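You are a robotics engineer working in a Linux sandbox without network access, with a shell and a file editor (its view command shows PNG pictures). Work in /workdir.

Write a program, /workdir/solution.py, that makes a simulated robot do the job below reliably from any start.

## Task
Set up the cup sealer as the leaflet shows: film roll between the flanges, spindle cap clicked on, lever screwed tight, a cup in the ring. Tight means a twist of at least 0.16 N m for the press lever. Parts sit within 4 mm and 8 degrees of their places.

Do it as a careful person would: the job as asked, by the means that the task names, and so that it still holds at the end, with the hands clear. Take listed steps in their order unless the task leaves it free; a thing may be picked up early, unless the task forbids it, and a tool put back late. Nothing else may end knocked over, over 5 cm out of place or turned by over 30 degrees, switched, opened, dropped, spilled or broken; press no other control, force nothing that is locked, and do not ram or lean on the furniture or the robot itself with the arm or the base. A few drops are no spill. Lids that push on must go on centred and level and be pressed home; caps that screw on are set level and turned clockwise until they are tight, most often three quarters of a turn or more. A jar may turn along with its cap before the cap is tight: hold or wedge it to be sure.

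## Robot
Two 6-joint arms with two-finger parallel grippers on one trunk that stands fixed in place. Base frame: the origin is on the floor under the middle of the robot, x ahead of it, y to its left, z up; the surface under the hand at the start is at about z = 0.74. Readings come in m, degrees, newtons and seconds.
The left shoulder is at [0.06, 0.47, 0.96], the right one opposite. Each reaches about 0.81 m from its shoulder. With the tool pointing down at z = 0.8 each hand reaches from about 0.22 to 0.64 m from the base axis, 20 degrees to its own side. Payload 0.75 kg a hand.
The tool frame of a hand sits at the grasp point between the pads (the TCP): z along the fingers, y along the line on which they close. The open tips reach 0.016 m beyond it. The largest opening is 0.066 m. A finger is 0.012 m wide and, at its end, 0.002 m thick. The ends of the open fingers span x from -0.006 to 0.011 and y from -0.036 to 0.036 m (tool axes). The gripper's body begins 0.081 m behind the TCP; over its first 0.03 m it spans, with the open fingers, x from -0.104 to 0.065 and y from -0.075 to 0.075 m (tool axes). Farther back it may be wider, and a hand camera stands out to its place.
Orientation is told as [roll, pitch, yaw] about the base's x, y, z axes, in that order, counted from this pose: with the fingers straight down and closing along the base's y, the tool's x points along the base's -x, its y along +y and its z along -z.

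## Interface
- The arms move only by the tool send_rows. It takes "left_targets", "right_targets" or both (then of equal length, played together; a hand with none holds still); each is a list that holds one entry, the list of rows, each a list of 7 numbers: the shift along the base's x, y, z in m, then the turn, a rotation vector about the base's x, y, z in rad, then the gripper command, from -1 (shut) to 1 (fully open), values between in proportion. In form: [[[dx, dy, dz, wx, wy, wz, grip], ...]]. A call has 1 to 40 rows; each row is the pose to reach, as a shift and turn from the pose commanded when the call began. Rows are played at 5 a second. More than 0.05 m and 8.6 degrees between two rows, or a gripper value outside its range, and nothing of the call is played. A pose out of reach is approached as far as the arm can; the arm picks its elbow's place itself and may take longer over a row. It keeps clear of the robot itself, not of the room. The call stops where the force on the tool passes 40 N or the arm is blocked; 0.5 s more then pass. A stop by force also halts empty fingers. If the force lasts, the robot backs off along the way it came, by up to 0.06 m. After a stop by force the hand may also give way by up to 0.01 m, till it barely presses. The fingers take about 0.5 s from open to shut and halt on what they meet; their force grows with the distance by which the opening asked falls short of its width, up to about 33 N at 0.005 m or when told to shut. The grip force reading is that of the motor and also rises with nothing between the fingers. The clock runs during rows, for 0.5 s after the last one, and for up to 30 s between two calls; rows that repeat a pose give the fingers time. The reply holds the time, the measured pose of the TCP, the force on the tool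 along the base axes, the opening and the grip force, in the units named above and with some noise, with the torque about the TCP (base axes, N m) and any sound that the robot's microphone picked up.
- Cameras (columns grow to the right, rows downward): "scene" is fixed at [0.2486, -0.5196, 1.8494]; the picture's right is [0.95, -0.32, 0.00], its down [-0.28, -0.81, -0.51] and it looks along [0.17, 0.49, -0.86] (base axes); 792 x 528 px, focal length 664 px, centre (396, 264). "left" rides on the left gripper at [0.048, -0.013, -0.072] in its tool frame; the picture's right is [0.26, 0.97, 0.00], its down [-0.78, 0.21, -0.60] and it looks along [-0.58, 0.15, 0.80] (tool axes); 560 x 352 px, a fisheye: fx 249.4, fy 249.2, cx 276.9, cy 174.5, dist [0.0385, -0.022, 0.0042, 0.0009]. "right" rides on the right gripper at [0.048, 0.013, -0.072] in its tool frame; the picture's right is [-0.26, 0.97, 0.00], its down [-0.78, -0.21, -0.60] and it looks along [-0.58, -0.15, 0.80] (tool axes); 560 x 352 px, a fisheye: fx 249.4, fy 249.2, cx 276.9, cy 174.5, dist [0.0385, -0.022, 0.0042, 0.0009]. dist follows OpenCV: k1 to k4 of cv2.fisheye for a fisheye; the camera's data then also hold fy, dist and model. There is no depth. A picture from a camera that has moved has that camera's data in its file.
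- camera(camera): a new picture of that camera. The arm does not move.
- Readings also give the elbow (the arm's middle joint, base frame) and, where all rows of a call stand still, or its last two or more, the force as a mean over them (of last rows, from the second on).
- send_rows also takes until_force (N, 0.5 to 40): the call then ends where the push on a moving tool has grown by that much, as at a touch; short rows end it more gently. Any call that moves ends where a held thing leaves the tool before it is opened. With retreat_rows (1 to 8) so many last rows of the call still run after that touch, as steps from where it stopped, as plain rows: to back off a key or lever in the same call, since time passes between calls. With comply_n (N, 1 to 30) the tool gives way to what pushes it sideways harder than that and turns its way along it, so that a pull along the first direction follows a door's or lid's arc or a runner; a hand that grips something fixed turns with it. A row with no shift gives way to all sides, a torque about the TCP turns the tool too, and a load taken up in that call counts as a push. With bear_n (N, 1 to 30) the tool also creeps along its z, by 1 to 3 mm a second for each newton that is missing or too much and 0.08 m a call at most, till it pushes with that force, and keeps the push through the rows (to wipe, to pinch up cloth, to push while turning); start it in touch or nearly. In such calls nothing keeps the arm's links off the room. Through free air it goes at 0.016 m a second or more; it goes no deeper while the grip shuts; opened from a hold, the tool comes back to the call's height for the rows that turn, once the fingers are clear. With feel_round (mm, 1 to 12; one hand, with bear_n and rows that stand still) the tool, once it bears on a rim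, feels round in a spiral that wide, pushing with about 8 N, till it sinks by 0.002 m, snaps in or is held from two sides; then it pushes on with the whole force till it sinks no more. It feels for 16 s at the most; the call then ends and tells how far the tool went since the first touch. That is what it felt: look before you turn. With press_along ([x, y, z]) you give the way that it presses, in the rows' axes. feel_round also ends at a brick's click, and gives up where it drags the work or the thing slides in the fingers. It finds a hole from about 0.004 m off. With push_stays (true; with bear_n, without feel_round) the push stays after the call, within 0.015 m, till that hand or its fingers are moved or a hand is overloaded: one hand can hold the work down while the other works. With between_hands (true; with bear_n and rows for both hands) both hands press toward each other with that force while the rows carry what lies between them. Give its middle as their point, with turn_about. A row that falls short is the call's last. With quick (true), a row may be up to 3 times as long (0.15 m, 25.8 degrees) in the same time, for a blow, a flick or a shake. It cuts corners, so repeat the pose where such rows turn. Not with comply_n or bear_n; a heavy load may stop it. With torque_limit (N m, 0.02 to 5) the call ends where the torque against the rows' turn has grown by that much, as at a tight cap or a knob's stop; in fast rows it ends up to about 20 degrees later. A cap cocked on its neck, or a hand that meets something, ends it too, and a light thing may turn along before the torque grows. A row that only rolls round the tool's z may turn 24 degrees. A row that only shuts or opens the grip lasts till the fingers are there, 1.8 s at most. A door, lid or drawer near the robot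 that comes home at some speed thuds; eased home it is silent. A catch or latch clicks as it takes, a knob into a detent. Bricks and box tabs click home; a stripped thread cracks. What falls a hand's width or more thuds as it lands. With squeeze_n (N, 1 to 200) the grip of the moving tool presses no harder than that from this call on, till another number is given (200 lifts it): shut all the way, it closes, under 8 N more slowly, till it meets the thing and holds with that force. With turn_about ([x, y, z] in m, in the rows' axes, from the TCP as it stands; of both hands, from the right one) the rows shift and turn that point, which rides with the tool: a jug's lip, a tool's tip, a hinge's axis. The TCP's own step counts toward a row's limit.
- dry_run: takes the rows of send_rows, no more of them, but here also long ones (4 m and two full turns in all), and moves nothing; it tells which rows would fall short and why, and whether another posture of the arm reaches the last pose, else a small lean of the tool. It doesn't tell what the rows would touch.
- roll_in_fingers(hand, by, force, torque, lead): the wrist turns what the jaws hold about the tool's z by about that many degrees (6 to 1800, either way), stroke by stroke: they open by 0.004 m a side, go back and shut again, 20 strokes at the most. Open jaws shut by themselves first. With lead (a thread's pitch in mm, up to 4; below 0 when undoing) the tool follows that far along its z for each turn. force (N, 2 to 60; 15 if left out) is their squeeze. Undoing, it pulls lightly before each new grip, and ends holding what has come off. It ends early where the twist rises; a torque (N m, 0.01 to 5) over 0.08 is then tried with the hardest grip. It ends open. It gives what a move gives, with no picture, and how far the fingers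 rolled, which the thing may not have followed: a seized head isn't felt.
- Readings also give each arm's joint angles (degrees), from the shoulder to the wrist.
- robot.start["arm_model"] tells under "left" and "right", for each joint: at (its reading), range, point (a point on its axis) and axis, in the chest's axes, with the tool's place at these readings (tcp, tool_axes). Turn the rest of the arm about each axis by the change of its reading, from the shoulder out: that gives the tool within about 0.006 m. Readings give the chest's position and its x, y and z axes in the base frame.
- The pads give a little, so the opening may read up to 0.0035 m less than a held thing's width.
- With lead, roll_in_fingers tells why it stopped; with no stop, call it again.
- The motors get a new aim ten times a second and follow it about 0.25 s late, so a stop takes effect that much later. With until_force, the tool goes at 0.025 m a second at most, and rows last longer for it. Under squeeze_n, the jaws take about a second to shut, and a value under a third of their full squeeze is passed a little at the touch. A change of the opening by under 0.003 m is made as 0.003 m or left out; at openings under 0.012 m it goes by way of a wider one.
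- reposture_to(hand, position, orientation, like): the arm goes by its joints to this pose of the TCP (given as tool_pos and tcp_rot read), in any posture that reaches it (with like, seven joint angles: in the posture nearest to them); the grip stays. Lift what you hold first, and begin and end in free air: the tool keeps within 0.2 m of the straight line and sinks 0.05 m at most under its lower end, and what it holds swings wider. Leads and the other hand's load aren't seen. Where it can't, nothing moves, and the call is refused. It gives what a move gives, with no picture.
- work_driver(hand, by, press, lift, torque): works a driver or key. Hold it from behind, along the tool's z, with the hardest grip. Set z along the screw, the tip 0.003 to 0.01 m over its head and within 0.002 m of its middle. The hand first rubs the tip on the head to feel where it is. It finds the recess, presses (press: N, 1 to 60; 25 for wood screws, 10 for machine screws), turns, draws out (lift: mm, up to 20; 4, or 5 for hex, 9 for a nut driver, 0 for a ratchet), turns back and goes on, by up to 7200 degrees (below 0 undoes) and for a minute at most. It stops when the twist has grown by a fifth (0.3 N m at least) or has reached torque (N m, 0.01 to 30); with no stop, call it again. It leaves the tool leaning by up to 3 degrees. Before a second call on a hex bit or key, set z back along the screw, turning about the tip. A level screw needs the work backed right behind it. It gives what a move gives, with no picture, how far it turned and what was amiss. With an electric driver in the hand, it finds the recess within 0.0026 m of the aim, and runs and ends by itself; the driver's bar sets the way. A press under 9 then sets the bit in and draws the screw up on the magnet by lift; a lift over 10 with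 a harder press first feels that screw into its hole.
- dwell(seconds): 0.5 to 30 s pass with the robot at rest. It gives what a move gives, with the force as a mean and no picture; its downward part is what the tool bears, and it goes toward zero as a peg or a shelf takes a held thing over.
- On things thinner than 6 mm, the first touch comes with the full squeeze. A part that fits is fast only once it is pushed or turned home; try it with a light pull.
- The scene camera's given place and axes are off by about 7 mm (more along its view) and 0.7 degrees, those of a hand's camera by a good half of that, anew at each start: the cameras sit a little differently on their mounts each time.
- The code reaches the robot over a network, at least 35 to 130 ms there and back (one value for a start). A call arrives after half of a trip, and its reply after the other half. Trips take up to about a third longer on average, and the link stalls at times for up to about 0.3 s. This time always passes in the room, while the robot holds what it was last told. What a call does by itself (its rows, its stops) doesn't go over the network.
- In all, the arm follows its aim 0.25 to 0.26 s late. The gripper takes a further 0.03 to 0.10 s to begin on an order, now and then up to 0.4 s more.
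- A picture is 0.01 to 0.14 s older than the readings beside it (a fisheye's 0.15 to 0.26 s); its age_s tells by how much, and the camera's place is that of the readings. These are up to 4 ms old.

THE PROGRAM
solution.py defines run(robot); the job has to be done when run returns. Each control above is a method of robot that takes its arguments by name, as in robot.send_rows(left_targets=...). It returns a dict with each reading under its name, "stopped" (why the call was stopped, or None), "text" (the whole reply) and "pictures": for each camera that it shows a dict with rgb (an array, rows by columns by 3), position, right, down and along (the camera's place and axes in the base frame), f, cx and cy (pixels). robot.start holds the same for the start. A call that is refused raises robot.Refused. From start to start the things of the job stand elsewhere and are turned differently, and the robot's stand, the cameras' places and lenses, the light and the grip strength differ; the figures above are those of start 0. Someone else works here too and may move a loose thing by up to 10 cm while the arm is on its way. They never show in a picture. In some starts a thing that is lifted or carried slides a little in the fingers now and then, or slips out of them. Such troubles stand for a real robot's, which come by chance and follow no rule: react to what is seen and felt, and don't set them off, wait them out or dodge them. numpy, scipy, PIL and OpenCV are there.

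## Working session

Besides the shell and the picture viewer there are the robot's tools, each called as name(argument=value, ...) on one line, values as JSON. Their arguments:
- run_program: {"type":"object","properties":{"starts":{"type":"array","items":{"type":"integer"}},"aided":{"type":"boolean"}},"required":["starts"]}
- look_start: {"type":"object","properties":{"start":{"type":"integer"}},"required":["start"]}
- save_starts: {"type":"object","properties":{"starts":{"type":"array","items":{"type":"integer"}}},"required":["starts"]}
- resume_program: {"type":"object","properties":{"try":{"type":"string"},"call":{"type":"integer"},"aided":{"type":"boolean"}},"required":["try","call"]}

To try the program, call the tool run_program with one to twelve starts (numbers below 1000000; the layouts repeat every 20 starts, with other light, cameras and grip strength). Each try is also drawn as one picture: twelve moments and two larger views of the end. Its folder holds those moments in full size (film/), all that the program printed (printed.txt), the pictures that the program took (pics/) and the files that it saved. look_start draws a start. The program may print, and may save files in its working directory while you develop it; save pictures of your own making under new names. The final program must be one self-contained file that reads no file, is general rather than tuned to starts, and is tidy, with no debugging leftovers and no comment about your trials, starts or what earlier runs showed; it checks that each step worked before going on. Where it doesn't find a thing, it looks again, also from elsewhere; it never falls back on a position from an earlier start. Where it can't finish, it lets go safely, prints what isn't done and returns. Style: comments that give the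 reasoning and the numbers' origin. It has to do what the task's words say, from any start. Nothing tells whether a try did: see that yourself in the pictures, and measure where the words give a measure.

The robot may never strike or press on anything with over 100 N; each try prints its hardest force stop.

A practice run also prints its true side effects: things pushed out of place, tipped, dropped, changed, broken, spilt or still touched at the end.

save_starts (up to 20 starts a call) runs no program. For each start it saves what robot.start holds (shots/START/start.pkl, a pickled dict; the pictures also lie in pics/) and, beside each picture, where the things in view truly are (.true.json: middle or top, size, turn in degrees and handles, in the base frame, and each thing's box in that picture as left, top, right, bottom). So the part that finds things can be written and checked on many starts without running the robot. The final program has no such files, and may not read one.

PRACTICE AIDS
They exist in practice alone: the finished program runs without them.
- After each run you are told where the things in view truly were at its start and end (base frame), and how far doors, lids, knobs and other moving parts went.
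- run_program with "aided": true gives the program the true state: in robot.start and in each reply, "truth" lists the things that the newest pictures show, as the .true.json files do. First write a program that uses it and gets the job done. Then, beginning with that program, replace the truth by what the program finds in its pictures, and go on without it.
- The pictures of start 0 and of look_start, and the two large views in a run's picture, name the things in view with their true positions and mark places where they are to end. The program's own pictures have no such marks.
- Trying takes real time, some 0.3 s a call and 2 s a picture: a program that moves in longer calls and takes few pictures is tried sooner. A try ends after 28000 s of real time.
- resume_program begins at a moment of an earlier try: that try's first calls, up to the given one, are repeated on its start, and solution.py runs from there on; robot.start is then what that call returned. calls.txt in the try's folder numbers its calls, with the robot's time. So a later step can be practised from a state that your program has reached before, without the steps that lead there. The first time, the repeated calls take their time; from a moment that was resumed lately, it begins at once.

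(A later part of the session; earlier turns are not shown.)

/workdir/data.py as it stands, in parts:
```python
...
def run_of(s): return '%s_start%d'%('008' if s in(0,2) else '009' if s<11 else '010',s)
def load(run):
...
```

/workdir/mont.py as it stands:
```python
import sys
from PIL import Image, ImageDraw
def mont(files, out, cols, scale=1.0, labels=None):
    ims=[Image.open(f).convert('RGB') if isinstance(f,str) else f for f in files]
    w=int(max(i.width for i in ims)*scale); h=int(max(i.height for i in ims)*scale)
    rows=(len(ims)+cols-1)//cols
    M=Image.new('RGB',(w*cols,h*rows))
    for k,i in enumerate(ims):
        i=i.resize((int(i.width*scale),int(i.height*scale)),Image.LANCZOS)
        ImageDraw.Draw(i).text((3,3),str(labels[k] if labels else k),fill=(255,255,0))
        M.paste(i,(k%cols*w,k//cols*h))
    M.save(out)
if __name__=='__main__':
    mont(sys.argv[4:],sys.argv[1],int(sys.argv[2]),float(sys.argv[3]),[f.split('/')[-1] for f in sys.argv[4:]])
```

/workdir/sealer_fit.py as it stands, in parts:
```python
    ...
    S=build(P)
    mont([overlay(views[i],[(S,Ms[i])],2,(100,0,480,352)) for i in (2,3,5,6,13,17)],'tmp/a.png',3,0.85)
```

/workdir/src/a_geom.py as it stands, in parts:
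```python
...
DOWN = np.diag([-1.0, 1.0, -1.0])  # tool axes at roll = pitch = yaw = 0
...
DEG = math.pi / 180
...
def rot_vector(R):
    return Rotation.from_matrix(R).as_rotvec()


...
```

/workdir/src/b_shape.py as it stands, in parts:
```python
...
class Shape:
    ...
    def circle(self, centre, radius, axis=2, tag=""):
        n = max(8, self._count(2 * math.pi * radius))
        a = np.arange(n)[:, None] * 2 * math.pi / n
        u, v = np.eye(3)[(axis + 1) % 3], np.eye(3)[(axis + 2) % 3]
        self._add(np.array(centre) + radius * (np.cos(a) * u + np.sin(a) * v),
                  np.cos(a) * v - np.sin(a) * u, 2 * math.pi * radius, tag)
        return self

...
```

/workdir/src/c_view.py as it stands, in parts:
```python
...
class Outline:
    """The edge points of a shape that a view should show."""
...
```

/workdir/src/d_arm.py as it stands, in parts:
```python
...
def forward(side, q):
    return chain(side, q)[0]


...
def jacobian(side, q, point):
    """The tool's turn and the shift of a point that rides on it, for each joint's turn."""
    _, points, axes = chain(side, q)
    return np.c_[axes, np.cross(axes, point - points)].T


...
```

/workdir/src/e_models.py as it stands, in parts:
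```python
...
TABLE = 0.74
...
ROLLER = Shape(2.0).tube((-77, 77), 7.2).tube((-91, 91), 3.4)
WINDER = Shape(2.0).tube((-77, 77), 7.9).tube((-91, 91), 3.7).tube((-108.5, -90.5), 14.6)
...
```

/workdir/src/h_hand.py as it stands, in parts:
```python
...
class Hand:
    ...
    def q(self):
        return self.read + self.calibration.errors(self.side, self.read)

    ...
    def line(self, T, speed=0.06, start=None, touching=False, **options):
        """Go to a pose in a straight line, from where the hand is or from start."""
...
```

run_program(starts=[0])

```text
start 0: the program ran to its end; ended at 385 s after 387 calls; force stops 0; side effects: none; picture: runs/012_start0/film.png
truly, at the start (base frame, m): orange flange middle [0.523, -0.117, 0.788], turned 100.0 degrees; orange flange middle [0.538, -0.198, 0.788], turned 100.0 degrees; film roll middle [0.317, -0.122, 0.776], turned 180.0 degrees; steel roller middle [0.639, 0.268, 0.766], turned 47.0 degrees; blue winder middle [0.543, 0.315, 0.766], turned 86.0 degrees; drip pan middle [0.302, 0.485, 0.756], turned 94.0 degrees; cup ring middle [0.308, 0.321, 0.75], turned -87.0 degrees; plastic cup middle [0.44, 0.289, 0.792], turned -103.0 degrees; spindle cap middle [0.388, -0.287, 0.768], turned -72.0 degrees; press lever middle [0.436, 0.479, 0.844], turned -91.0 degrees; roll rest middle [0.317, -0.122, 0.746], turned -91.0 degrees
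truly, at the end (base frame, m): orange flange middle [0.523, -0.117, 0.788], turned 100.0 degrees; orange flange middle [0.538, -0.198, 0.788], turned 100.0 degrees; film roll middle [0.317, -0.122, 0.776], turned 180.0 degrees; steel roller middle [0.639, 0.268, 0.766], turned 47.0 degrees; blue winder middle [0.543, 0.315, 0.766], turned 86.0 degrees; drip pan middle [0.302, 0.485, 0.756], turned 94.0 degrees; cup ring middle [0.308, 0.321, 0.75], turned -87.0 degrees; plastic cup middle [0.44, 0.289, 0.792], turned -103.0 degrees; spindle cap middle [0.388, -0.287, 0.768], turned -72.0 degrees; press lever middle [0.436, 0.479, 0.844], turned -91.0 degrees; flange rest middle [0.53, -0.158, 0.753], turned -80.0 degrees; roll rest middle [0.317, -0.122, 0.746], turned -91.0 degrees; cap rest middle [0.388, -0.287, 0.746], turned -72.0 degrees; leaflet middle [0.749, -0.221, 0.873], turned -81.0 degrees; lever block middle [0.436, 0.478, 0.765], turned -91.0 degrees
[ 39.  13.  94.  10.  29. -13.]
time: 384.9
left_tool_pos: [0.2804, 0.4698, 1.1473]
left_tcp_rot: [0.1, 0.4, 0.1]
left_ft_force: [0.0, -0.1, -0.5]
left_wrist_torque: [-0.01, -0.03, 0.0]
left_opening: 0.0659
left_finger_force: 0.1
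left_joint angles: [0.1, -23.4, 0.0, 96.4, -0.1, 107.5, 0.1]
left_elbow: [-0.0051, 0.47, 1.2591]
right_tool_pos: [0.4857, -0.1177, 1.0225]
right_tcp_rot: [-0.8, -47.0, 43.9]
right_ft_force: [-2.1, -1.5, 1.0]
right_wrist_torque: [-0.16, 0.1, 0.03]
right_opening: 0.0
right_finger_force: 25.6
right_joint angles: [38.5, 11.6, 0.0, 94.5, 7.0, 27.3, -10.0]
right_elbow: [0.1529, -0.3959, 1.2421]
right joints allow a turn about the tool's z of: [180.0, -160.0]
chest position: [-0.0, 0.0001, 0.96]
chest axes: [[1.0, 0.0, 0.0], [0.0, 1.0, 0.0], [0.0, 0.0, 1.0]]
```

```bash
cd /workdir && export OMP_NUM_THREADS=1 OPENBLAS_NUM_THREADS=1 && cat > t.py <<'E'
from dev import *
L=pickle.load(open('runs/012_start0/L.pkl','rb'))
im=np.full((800,1600,3),255,np.uint8)
for a,dither in enumerate((0,1)):
    for b,j in enumerate((0,2,4,1)):
        ss=[l for l in L if l[0]==dither and l[1]==j]
        c=np.array([l[2][j] for l in ss])/DEG; q=np.array([l[3][j] for l in ss])/DEG
        c0=c[-1]; s=170/np.abs(c-c0).max()
        P=np.c_[200+400*b+(c-c0)*s,200+400*a-(q-q.mean())*s].astype(int)
        cv2.line(im,(400*b+30,400*a+370),(400*b+370,400*a+30),(200,200,200))
        for i in range(len(P)):
            if i: cv2.line(im,tuple(P[i-1]),tuple(P[i]),(0,0,255) if c[i]>c[i-1] else (255,0,0),1,cv2.LINE_AA)
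            cv2.circle(im,tuple(P[i]),2,(0,0,0),-1)
        cv2.putText(im,'j%d dither %d  +-%.2f deg'%(j+1,dither,np.abs(c-c0).max()),(400*b+10,400*a+20),0,.5,(0,0,0))
Image.fromarray(im).save('tmp/a.png')
E
python3 t.py
```

```text
(no output)
```

View /workdir/tmp/a.png

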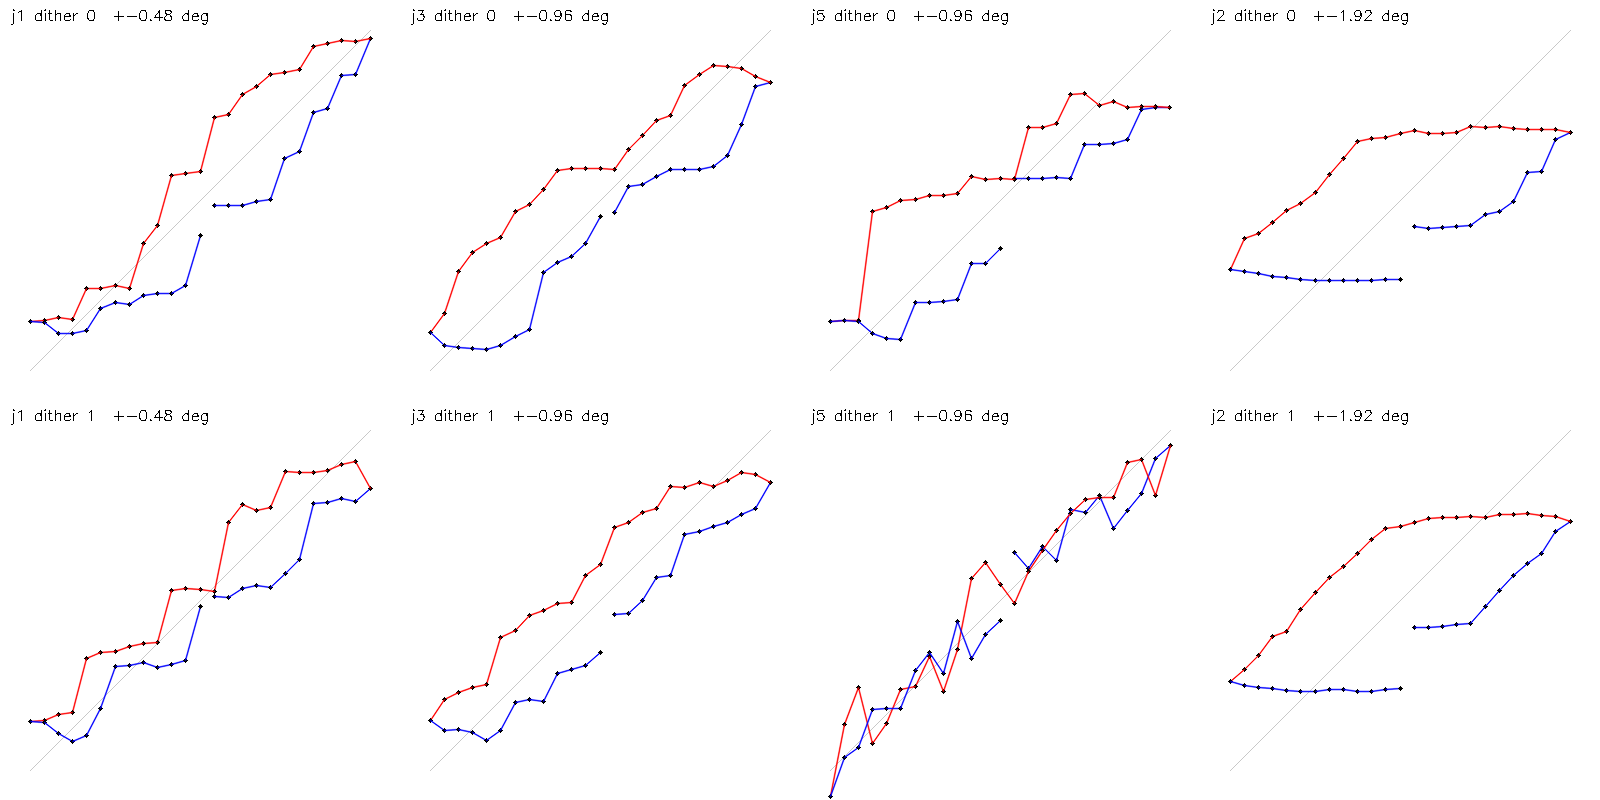

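```bash
cd /workdir && export OMP_NUM_THREADS=1 OPENBLAS_NUM_THREADS=1 && cat > t.py <<'E'
from dev import *
L=pickle.load(open('runs/012_start0/L.pkl','rb'))
im=np.full((900,1600,3),255,np.uint8)
C=np.array([l[2] for l in L])/DEG; Q=np.array([l[3] for l in L])/DEG
tau=[]
for l in L:
    q=l[3]; T=forward('right',q); J=jacobian('right',q,T[:3,3]); tau.append(J[3:].T@l[7]+J[:3].T@np.array(l[8]))
tau=np.array(tau)
for j in range(6):
    A=np.c_[C[:,j]-Q[:,j],np.ones(len(C))]; k=np.linalg.lstsq(A,tau[:,j],rcond=None)[0]
    print(j+1,'Nm/deg',k[0],'Nm/rad',k[0]/DEG,'off',k[1],'res',np.std(tau[:,j]-A@k),'std',tau[:,j].std())
    s=60 if j in(1,2) else 120
    if j==1: s=35
    y0=75+150*j
    for arr,col in ((C[:,j]-C[:,j].mean(),(200,0,0)),(Q[:,j]-Q[:,j].mean(),(0,0,200))):
        P=np.c_[30+np.arange(len(C))*4,y0-arr*s].astype(np.int32); cv2.polylines(im,[P],False,col,1,cv2.LINE_AA)
for k in range(9): cv2.line(im,(30+192*k,0),(30+192*k,900),(200,200,200))
Image.fromarray(im).save('tmp/a.png')
E
python3 t.py
```

```text
1 Nm/deg -0.6564397126006798 Nm/rad -37.611225036799674 off -0.004903568883544027 res 0.31751318915186183 std 0.32035171560682035
2 Nm/deg -0.885967770587686 Nm/rad -50.76221403928916 off -0.8129537520316836 res 0.5016696199955706 std 0.6330565999289952
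3 Nm/deg -3.21272116115574 Nm/rad -184.0753632865931 off -1.1105500306861031 res 0.8318111258307367 std 0.9510423006334214
4 Nm/deg -0.03033097220055757 Nm/rad -1.737836695620576 off -0.002066362574412357 res 0.05317355319134221 std 0.054220295053605254
5 Nm/deg -1.1176792987790796 Nm/rad -64.0383066691826 off -0.2103506788929006 res 0.37507403577179477 std 0.42996020970918836
6 Nm/deg -0.007905836813790854 Nm/rad -0.45297108294937 off -0.002806596546494974 res 0.02779483030115276 std 0.02794942877669875
```

View /workdir/tmp/a.png

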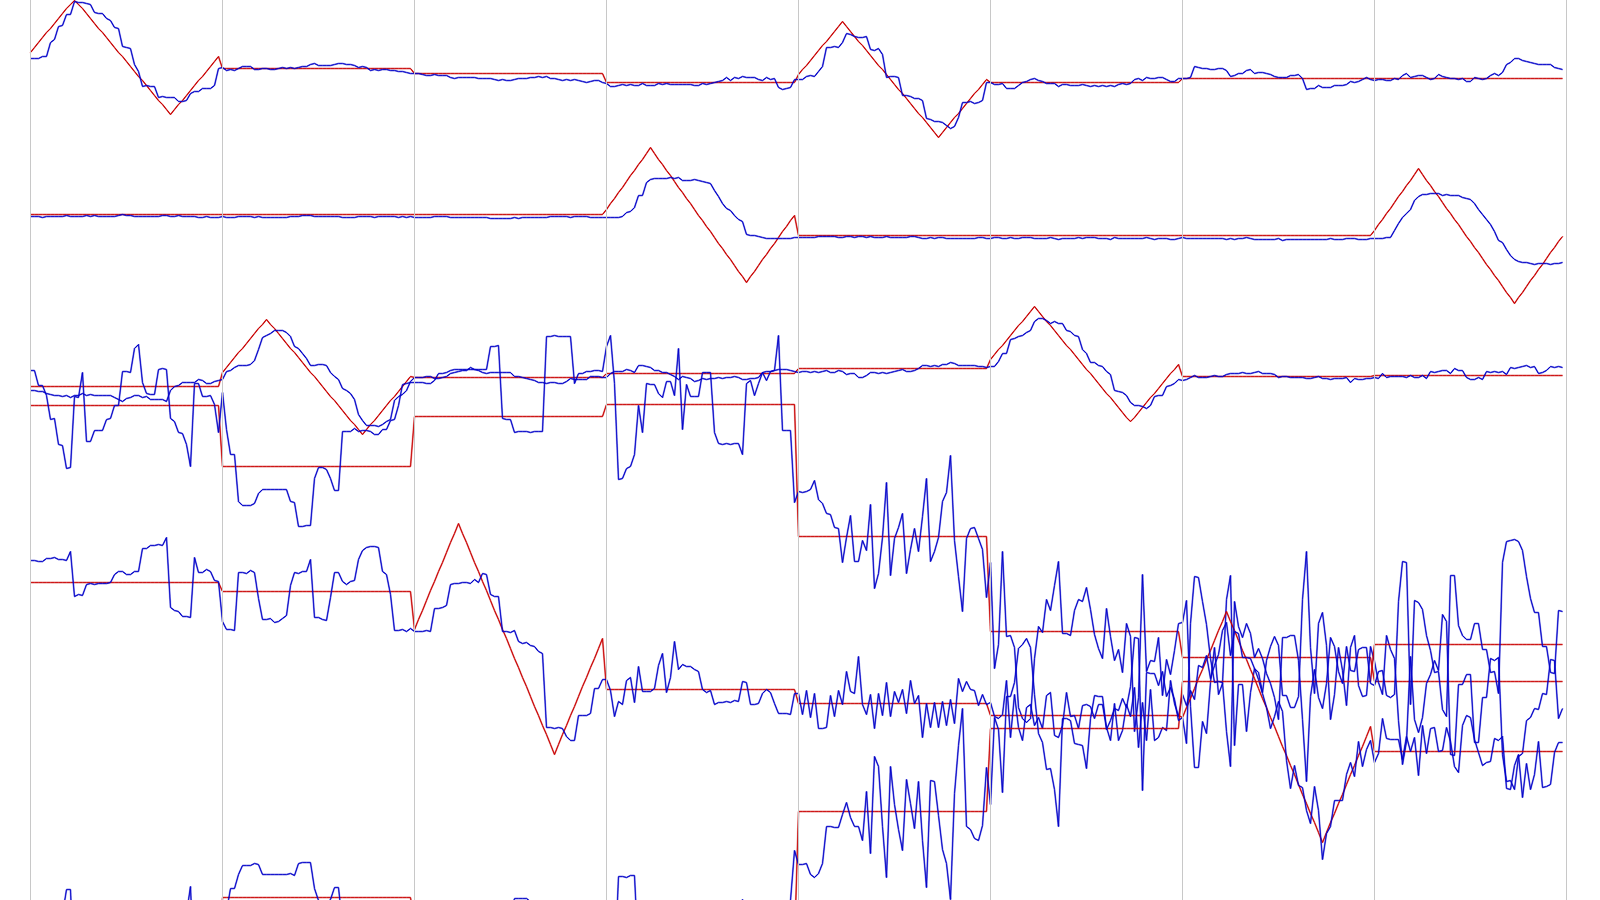

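```bash
cd /workdir && export OMP_NUM_THREADS=1 OPENBLAS_NUM_THREADS=1 && cat > t.py <<'E'
from dev import *
L=pickle.load(open('runs/012_start0/L.pkl','rb'))
np.set_printoptions(precision=2,suppress=True,linewidth=200)
for i in list(range(48,66))+list(range(112,130))+list(range(200,212)):
    l=L[i]; T=forward('right',l[2]); R=Rotation.from_euler('xyz',l[5],degrees=True).as_matrix()@DOWN
    print(i,l[2]/DEG,l[6][[0,1,3,4,5,6]],l[5],(l[4]-T[:3,3])*1000,rot_vector(R@T[:3,:3].T)/DEG,l[7])
E
python3 t.py
```

```text
48 [ 38.45  11.93  94.03   9.06  28.33 -12.38] [ 38.5  12.9  94.3   9.6  28.3 -13.1] [  0.1 -45.1  44.8] [ -0.43   1.09 -10.93] [-0.56  0.93  0.3 ] [3.8 3.1 2.4]
49 [ 38.45  11.93  94.11   9.06  28.33 -12.38] [ 38.4  12.9  94.4   9.3  28.2 -12.5] [  0.2 -45.   44.4] [ -0.19   0.38 -11.02] [-0.53  0.99 -0.03] [ 2.2  0.8 -0.5]
50 [ 38.45  11.93  94.19   9.06  28.33 -12.38] [ 38.4  12.9  94.4   9.1  28.2 -12.3] [  0.1 -45.   44.4] [  0.15   0.28 -10.62] [-0.53  0.88 -0.1 ] [3.  1.3 0.6]
51 [ 38.45  11.93  94.27   9.06  28.33 -12.38] [ 38.4  12.9  94.5   9.1  28.2 -12.3] [  0.1 -44.9  44.4] [  0.39   0.37 -10.22] [-0.55  0.89 -0.1 ] [2.5 1.4 0.3]
52 [ 38.45  11.93  94.35   9.06  28.33 -12.38] [ 38.4  12.9  94.5   8.7  28.7 -12.2] [ -0.2 -44.4  44.7] [ -0.36  -0.44 -11.52] [-1.    1.03 -0.02] [-0.6 -0.4 -0.4]
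53 [ 38.45  11.93  94.43   9.06  28.33 -12.38] [ 38.5  12.9  94.5   8.7  28.7 -12.1] [ -0.2 -44.4  44.7] [ -0.12  -0.24 -10.92] [-0.95  0.97 -0.02] [ 0.6  0.4 -0.1]
54 [ 38.45  11.93  94.51   9.06  28.33 -12.38] [ 38.5  12.9  94.5   8.7  28.7 -12.1] [ -0.2 -44.4  44.7] [  0.13  -0.05 -10.42] [-0.9   0.91 -0.02] [-0.6  0.9  0. ]
55 [ 38.45  11.93  94.59   9.06  28.33 -12.38] [ 38.5  12.9  94.5   8.7  28.7 -12.1] [ -0.2 -44.3  44.7] [  0.27   0.05 -10.02] [-0.92  0.92 -0.02] [3.4 1.6 2. ]
56 [ 38.45  11.93  94.67   9.06  28.33 -12.38] [ 38.5  12.9  94.6   8.7  28.7 -12.1] [ -0.1 -44.3  44.6] [ 0.52 -0.06 -9.52] [-0.82  0.9  -0.05] [1.9 2.1 2.4]
57 [ 38.45  11.93  94.75   9.06  28.33 -12.38] [ 38.5  12.9  94.8   8.8  28.5 -12.1] [ -0.1 -44.3  44.5] [ 0.67  0.14 -9.92] [-0.77  0.84 -0.15] [3.4 2.3 2.8]
58 [ 38.45  11.93  94.83   9.06  28.33 -12.38] [ 38.5  12.9  95.    8.8  28.3 -12.2] [  0.  -44.3  44.5] [  0.51   0.03 -10.12] [-0.67  0.83 -0.08] [3.7 1.4 2.8]
59 [ 38.45  11.93  94.91   9.06  28.33 -12.38] [ 38.5  12.9  95.    8.8  28.3 -12.2] [  0.  -44.3  44.5] [ 0.66  0.13 -9.82] [-0.62  0.77 -0.08] [2.8 3.4 2.9]
60 [ 38.45  11.93  94.83   9.06  28.33 -12.38] [ 38.5  12.9  95.    8.8  28.3 -12.2] [  0.  -44.3  44.5] [  0.31  -0.27 -10.72] [-0.67  0.83 -0.08] [3.5 2.7 1.4]
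61 [ 38.45  11.93  94.75   9.06  28.33 -12.38] [ 38.5  12.9  95.1   8.8  28.3 -12.2] [  0.  -44.3  44.5] [ -0.03  -0.46 -11.42] [-0.72  0.89 -0.08] [ 0.   0.1 -0.5]
62 [ 38.45  11.93  94.67   9.06  28.33 -12.38] [ 38.5  12.9  95.1   8.8  28.3 -12.2] [  0.  -44.3  44.5] [ -0.38  -0.66 -12.12] [-0.77  0.95 -0.08] [ 0.5 -0.6  0.8]
63 [ 38.45  11.93  94.59   9.06  28.33 -12.38] [ 38.5  12.9  95.1   8.8  28.3 -12.2] [  0.  -44.2  44.5] [ -0.73  -0.85 -12.72] [-0.89  1.09 -0.08] [-2.6 -0.9 -1.9]
64 [ 38.45  11.93  94.51   9.06  28.33 -12.38] [ 38.5  12.9  95.    8.8  28.3 -12.2] [  0.  -44.2  44.5] [ -0.87  -1.05 -13.22] [-0.94  1.15 -0.08] [-2.  -1.9 -1.5]
65 [ 38.45  11.93  94.43   9.06  28.33 -12.38] [ 38.5  12.9  95.    8.7  28.6 -12.2] [ -0.1 -44.   44.6] [ -1.32  -1.34 -14.22] [-1.18  1.31 -0.05] [-3.6 -3.1 -2.7]
112 [ 38.4   11.94  93.94   9.48  28.5  -12.57] [ 38.4  12.9  94.4   9.8  28.6 -13. ] [  0.5 -44.7  44.4] [ -1.22  -0.5  -12.87] [-0.81  1.2   0.18] [-1.6 -0.3  0.1]
113 [ 38.4   11.94  93.94   9.48  28.42 -12.57] [ 38.4  12.9  94.4   9.8  28.7 -13. ] [  0.5 -44.7  44.4] [ -1.4   -0.49 -12.97] [-0.86  1.27  0.19] [-1.8 -1.1 -1. ]
114 [ 38.4   11.94  93.94   9.48  28.34 -12.57] [ 38.4  12.9  94.4   9.8  28.7 -13. ] [  0.5 -44.7  44.4] [ -1.47  -0.58 -13.06] [-0.9   1.33  0.2 ] [-2.2  0.  -1.5]
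115 [ 38.4   11.94  93.94   9.48  28.26 -12.57] [ 38.4  12.9  94.4  10.   28.5 -13.3] [  0.4 -44.8  44.6] [ -1.55  -0.26 -12.76] [-0.93  1.27  0.35] [0.3 0.5 0.9]
116 [ 38.4   11.94  93.94   9.48  28.18 -12.57] [ 38.4  12.9  94.4  10.   28.5 -13.3] [  0.4 -44.9  44.6] [ -1.63  -0.45 -12.86] [-0.91  1.27  0.36] [-0.4  0.7  0.2]
117 [ 38.4   11.94  93.94   9.48  28.1  -12.57] [ 38.4  12.9  94.4  10.   28.5 -13.3] [  0.4 -44.9  44.5] [ -1.8   -0.54 -13.05] [-0.95  1.33  0.27] [-1.1 -1.   0.1]
118 [ 38.4   11.94  93.94   9.48  28.02 -12.57] [ 38.4  12.9  94.4   9.4  28.2 -12.5] [  0.3 -45.1  44.2] [ -0.78  -1.03 -12.65] [-0.9   1.21 -0.09] [ 0.8 -0.4  0.4]
119 [ 38.4   11.94  93.94   9.48  27.94 -12.57] [ 38.4  12.9  94.4   9.4  28.2 -12.5] [  0.3 -45.1  44.2] [ -0.95  -1.22 -12.85] [-0.95  1.27 -0.07] [ 1.  -0.3  1. ]
120 [ 38.4   11.94  93.94   9.48  27.86 -12.57] [ 38.4  12.9  94.4   9.4  28.2 -12.5] [  0.3 -45.1  44.2] [ -1.03  -1.3  -13.05] [-1.    1.33 -0.06] [-2.2 -1.4 -0.4]
121 [ 38.4   11.94  93.94   9.48  27.78 -12.57] [ 38.4  12.9  94.3   9.3  28.2 -12.4] [  0.2 -45.1  44.2] [ -1.01  -1.29 -13.05] [-1.09  1.35 -0.12] [-4.  -1.9 -1.4]
122 [ 38.4   11.94  93.94   9.48  27.7  -12.57] [ 38.4  12.9  94.3   9.3  28.1 -12.4] [  0.2 -45.2  44.2] [ -1.08  -1.28 -12.94] [-1.07  1.34 -0.11] [-0.6 -0.3 -0.5]
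123 [ 38.4   11.94  93.94   9.48  27.62 -12.57] [ 38.4  12.9  94.3   9.3  28.1 -12.4] [  0.2 -45.2  44.2] [ -1.06  -1.17 -13.14] [-1.11  1.41 -0.1 ] [-0.3  0.1 -0.2]
124 [ 38.4   11.94  93.94   9.48  27.54 -12.57] [ 38.4  12.9  94.3   9.3  28.1 -12.4] [  0.2 -45.2  44.2] [ -1.23  -1.25 -13.24] [-1.16  1.47 -0.08] [-0.6 -0.4 -0.3]
125 [ 38.4   11.94  93.94   9.48  27.46 -12.57] [ 38.4  12.9  94.3   9.3  28.1 -12.4] [  0.2 -45.3  44.3] [ -1.31  -1.24 -13.34] [-1.14  1.46  0.03] [-0.1 -0.9  0.6]
126 [ 38.4   11.94  93.94   9.48  27.38 -12.57] [ 38.4  12.9  94.3   9.3  28.1 -12.4] [  0.2 -45.3  44.3] [ -1.38  -1.23 -13.34] [-1.18  1.53  0.04] [-0.9 -0.6 -0.1]
127 [ 38.4   11.94  93.94   9.48  27.3  -12.57] [ 38.4  12.9  94.2   9.3  28.  -12.4] [  0.2 -45.3  44.3] [ -1.45  -1.21 -13.24] [-1.23  1.59  0.05] [-0.7 -0.3  0.3]
128 [ 38.4   11.94  93.94   9.48  27.22 -12.57] [ 38.4  12.9  94.2   9.3  28.  -12.4] [  0.2 -45.4  44.3] [ -1.53  -1.3  -13.24] [-1.21  1.58  0.07] [-1.1 -1.5 -0.3]
129 [ 38.4   11.94  93.94   9.48  27.14 -12.57] [ 38.4  12.9  94.2  10.1  27.4 -13.1] [  0.4 -46.1  44.3] [ -1.1    0.42 -11.84] [-0.67  1.24  0.23] [0.7 0.6 1.2]
200 [ 38.71  11.34  94.09   8.48  27.4  -11.66] [ 38.6  12.3  94.4   8.6  27.7 -11.8] [ -0.3 -46.1  44.5] [ -0.26  -0.61 -12.54] [-0.87  1.17 -0.08] [-2.5 -1.9 -2.2]
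201 [ 38.75  11.34  94.09   8.48  27.4  -11.66] [ 38.6  12.3  94.4   8.5  27.5 -11.8] [ -0.5 -46.2  44.7] [  0.49  -0.7  -12.04] [-0.9   1.   -0.07] [1.7 0.3 1.6]
202 [ 38.79  11.34  94.09   8.48  27.4  -11.66] [ 38.7  12.3  94.4   8.5  27.7 -11.8] [ -0.4 -46.   44.7] [  0.14  -1.6  -12.64] [-0.99  1.19 -0.04] [-1.8 -1.3 -1.5]
203 [ 38.83  11.34  94.09   8.48  27.4  -11.66] [ 38.7  12.3  94.4   8.2  27.6 -11.7] [ -0.7 -46.1  44.9] [  0.79  -1.69 -12.24] [-1.07  0.97 -0.09] [0.9 0.5 0.7]
204 [ 38.79  11.34  94.09   8.48  27.4  -11.66] [ 38.7  12.3  94.4   8.4  27.9 -11.6] [ -0.3 -45.9  44.6] [ -0.56  -0.7  -12.74] [-1.01  1.31 -0.06] [-1.1 -1.1 -0.5]
205 [ 38.75  11.34  94.09   8.48  27.4  -11.66] [ 38.7  12.3  94.4   8.6  27.7 -11.7] [ -0.2 -46.   44.6] [ -0.61  -0.1  -12.34] [-0.89  1.29  0.05] [0.  1.3 1. ]
206 [ 38.71  11.34  94.09   8.48  27.4  -11.66] [ 38.7  12.3  94.4   8.2  27.7 -11.8] [ -0.8 -46.   45.1] [ -0.36  -0.41 -12.24] [-1.19  1.    0.15] [-1.2 -1.9 -0.4]
207 [ 38.67  11.34  94.09   8.48  27.4  -11.66] [ 38.7  12.3  94.3   8.2  28.  -11.8] [ -0.7 -45.8  45.1] [ -1.11  -0.41 -12.74] [-1.28  1.19  0.27] [-1.2 -1.6  0. ]
208 [ 38.63  11.34  94.09   8.48  27.4  -11.66] [ 38.7  12.3  94.3   8.4  27.6 -11.9] [ -0.8 -46.2  45.1] [ -0.66   0.58 -11.74] [-1.04  0.85  0.23] [ 0.2  0.4 -1.4]
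209 [ 38.59  11.34  94.09   8.48  27.4  -11.66] [ 38.7  12.3  94.3   8.3  27.5 -11.5] [ -0.4 -46.3  44.6] [ -0.81   0.78 -11.64] [-0.77  0.98  0.06] [3.3 2.6 3.2]
210 [ 38.55  11.34  94.09   8.48  27.4  -11.66] [ 38.6  12.3  94.4   8.7  27.7 -12. ] [ -0.4 -46.1  44.8] [ -1.15   0.58 -12.34] [-0.92  1.12  0.3 ] [-2.  -0.7 -1.5]
211 [ 38.51  11.34  94.09   8.48  27.4  -11.66] [ 38.6  12.3  94.4   8.   27.4 -11.2] [ -0.6 -46.3  44.5] [ -0.2    0.17 -11.64] [-0.87  0.89 -0.1 ] [1.3 0.6 0.1]
```

```bash
cd /workdir && export OMP_NUM_THREADS=1 OPENBLAS_NUM_THREADS=1
cat > t.py <<'E'
from data import *
L=pickle.load(open('runs/012_start0/L.pkl','rb'))
for j in (1,2,4):
  for d in (0,1):
    ss=[l for l in L if l[0]==d and l[1]==j]
    tau=[]
    for l in ss:
        q=l[3]; T=forward('right',q); J=jacobian('right',q,T[:3,3]); tau.append(J[3:].T@l[7]+J[:3].T@np.array(l[8]))
    tau=np.array(tau); e=np.array([l[2][j]-l[3][j] for l in ss])
    k=np.polyfit(e,tau[:,j],1); print(j+1,d,k,np.std(tau[:,j]-np.polyval(k,e)),np.ptp(tau[:,j]),np.ptp(e)/DEG)
P=pickle.load(open('tmp/poses.pkl','rb'))
for s in range(20):
    p=P[s]; print(s,p['sealer'][:2,3].round(3),' '.join('%s(%.2f,%.2f,%.0f|%.0f)'%(n[:4],p[n][0,3],p[n][1,3],(p[n][2,3]-TABLE)*1000,math.degrees(math.atan2(*(p[n][1::-1,2] if n!='pan' else p[n][1::-1,0])))) for n in ('inner flange','outer flange','film roll','cap','roller','winder','pan','lever')))
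ims=[]
for s in (0,3,5,7):
    D,V,cal,room=load(run_of(s))
    for n,sh in (('roller',ROLLER),('winder',WINDER)):
        vs=sorted(V,key=lambda v:-Outline(v,sh,P[s][n]).weights.sum())[:2]
        for v in vs:
            px=Outline(v,sh,P[s][n]).pixels; c=px.mean(0)
            ims.append(Image.fromarray(v.rgb).crop((c[0]-75,c[1]-75,c[0]+75,c[1]+75)).resize((375,375),Image.BICUBIC))
mont(ims,'tmp/a.png',4)
E
python3 t.py
```

```text
2 0 [-45.6568  -0.6759] 0.4094671640667437 2.98713560949376 2.6254869754648165
2 1 [-52.364   -0.7089] 0.3570130179717527 3.045345442260592 2.1204534387677
3 0 [-258.9447   -1.5298] 0.9580642805451888 4.727215802097261 0.8908467488103239
3 1 [-221.9943   -1.231 ] 0.8210572010632932 4.54161106254224 0.7146594384420266
5 0 [-48.1087  -0.1531] 0.20346213561550572 1.289310562026842 1.089569249279624
5 1 [-63.7082  -0.2491] 0.2087496843571703 1.1589158897489693 0.5912738287117947
0 [0.433 0.101] inne(0.52,-0.13,48|100) oute(0.53,-0.19,47|-80) film(0.32,-0.12,34|89) cap(0.39,-0.30,26|110) roll(0.64,0.27,24|-122) wind(0.54,0.33,24|86) pan(0.30,0.49,-2|-175) leve(0.43,0.48,4|-127)
1 [0.436 0.05 ] inne(0.48,-0.19,48|108) oute(0.50,-0.25,46|-72) film(0.32,-0.19,32|-59) cap(0.36,-0.31,26|-114) roll(0.65,0.24,25|128) wind(0.54,0.32,23|86) pan(0.31,0.50,-2|37) leve(0.54,0.45,6|111)
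2 [ 0.484 -0.004] inne(0.53,-0.26,46|117) oute(0.56,-0.32,46|-63) film(0.32,-0.26,34|-129) cap(0.43,-0.42,26|-73) roll(0.64,0.24,24|84) wind(0.58,0.23,25|87) pan(0.36,0.48,-3|49) leve(0.52,0.23,7|75)
3 [0.489 0.108] inne(0.56,-0.16,46|57) oute(0.52,-0.21,45|-123) film(0.36,-0.15,34|-79) cap(0.37,-0.34,25|113) roll(0.66,0.30,24|57) wind(0.57,0.36,23|91) pan(0.33,0.48,-2|24) leve(0.55,0.33,8|133)
4 [0.487 0.053] inne(0.52,-0.21,47|78) oute(0.51,-0.27,47|-102) film(0.38,-0.13,34|62) cap(0.39,-0.29,26|101) roll(0.64,0.32,26|-91) wind(0.57,0.31,24|91) pan(0.33,0.53,-3|-56) leve(0.38,0.43,8|-39)
5 [0.483 0.052] inne(0.46,-0.20,47|75) oute(0.45,-0.26,47|-105) film(0.33,-0.18,34|-80) cap(0.43,-0.37,27|122) roll(0.68,0.22,25|-99) wind(0.59,0.29,24|77) pan(0.35,0.50,-3|-151) leve(0.49,0.35,7|41)
6 [0.483 0.099] inne(0.52,-0.15,47|106) oute(0.54,-0.21,47|-75) film(0.38,-0.14,35|-119) cap(0.45,-0.27,27|-98) roll(0.72,0.30,24|-98) wind(0.62,0.33,24|62) pan(0.35,0.49,-3|147) leve(0.44,0.57,6|5)
7 [0.484 0.054] inne(0.58,-0.26,46|-70) oute(0.56,-0.20,47|110) film(0.43,-0.20,34|100) cap(0.37,-0.32,26|63) roll(0.69,0.29,24|124) wind(0.58,0.27,22|89) pan(0.32,0.47,-3|-82) leve(0.42,0.41,9|70)
8 [ 0.488 -0.004] inne(0.53,-0.25,48|105) oute(0.55,-0.31,47|-75) film(0.38,-0.18,34|-112) cap(0.56,-0.46,26|112) roll(0.68,0.19,25|-100) wind(0.57,0.26,25|94) pan(0.37,0.36,-3|43) leve(0.65,0.42,8|136)
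9 [0.48  0.095] inne(0.54,-0.16,47|100) oute(0.55,-0.23,47|-80) film(0.38,-0.12,35|119) cap(0.48,-0.33,27|63) roll(0.73,0.28,24|64) wind(0.61,0.36,24|88) pan(0.35,0.44,-4|-93) leve(0.49,0.50,3|-20)
10 [0.485 0.102] inne(0.55,-0.16,47|118) oute(0.58,-0.21,47|-62) film(0.40,-0.20,34|-60) cap(0.35,-0.33,27|-86) roll(0.67,0.33,24|97) wind(0.59,0.40,24|93) pan(0.32,0.50,-2|-18) leve(0.41,0.54,5|4)
11 [0.489 0.102] inne(0.51,-0.19,47|-118) oute(0.54,-0.13,48|62) film(0.39,-0.07,34|-89) cap(0.34,-0.21,27|113) roll(0.73,0.29,25|-70) wind(0.63,0.38,24|86) pan(0.36,0.52,-1|-65) leve(0.36,0.44,11|64)
12 [0.484 0.1  ] inne(0.52,-0.17,47|84) oute(0.51,-0.23,47|-95) film(0.35,-0.18,32|65) cap(0.36,-0.32,27|120) roll(0.65,0.31,24|-84) wind(0.59,0.35,24|86) pan(0.34,0.52,-2|-13) leve(0.58,0.51,8|143)
13 [0.481 0.103] inne(0.50,-0.14,47|85) oute(0.50,-0.21,45|-95) film(0.36,-0.10,33|79) cap(0.56,-0.30,20|87) roll(0.68,0.24,25|-85) wind(0.60,0.34,24|82) pan(0.36,0.53,-4|93) leve(0.49,0.66,6|-35)
14 [0.493 0.099] inne(0.50,-0.14,48|-92) oute(0.51,-0.08,47|88) film(0.39,-0.15,32|-88) cap(0.37,-0.27,26|-124) roll(0.73,0.27,24|110) wind(0.59,0.34,23|78) pan(0.44,0.51,-4|22) leve(0.56,0.51,1|-42)
15 [0.486 0.108] inne(0.47,-0.13,47|-97) oute(0.47,-0.06,47|83) film(0.33,-0.18,34|-120) cap(0.52,-0.26,25|-79) roll(0.70,0.35,25|-58) wind(0.59,0.35,24|94) pan(0.36,0.46,-4|170) leve(0.39,0.58,6|20)
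16 [0.489 0.098] inne(0.45,-0.16,47|-130) oute(0.49,-0.11,47|50) film(0.31,-0.15,35|-75) cap(0.36,-0.32,28|-109) roll(0.69,0.30,24|96) wind(0.58,0.32,24|95) pan(0.36,0.56,-3|-75) leve(0.48,0.55,7|-4)
17 [0.476 0.11 ] inne(0.47,-0.06,47|114) oute(0.50,-0.12,47|-66) film(0.34,-0.10,35|108) cap(0.46,-0.33,27|73) roll(0.66,0.34,11|98) wind(0.58,0.34,24|83) pan(0.31,0.51,-2|79) leve(0.55,0.48,8|129)
18 [0.478 0.053] inne(0.56,-0.21,47|91) oute(0.56,-0.27,46|-89) film(0.41,-0.12,35|129) cap(0.44,-0.24,26|123) roll(0.67,0.27,24|-114) wind(0.59,0.34,23|90) pan(0.33,0.46,-2|97) leve(0.50,0.62,6|-42)
19 [0.485 0.099] inne(0.50,-0.16,47|125) oute(0.54,-0.21,47|-55) film(0.33,-0.15,34|-62) cap(0.42,-0.37,26|125) roll(0.65,0.32,24|104) wind(0.57,0.32,24|85) pan(0.33,0.47,-3|132) leve(0.58,0.47,6|-151)
```

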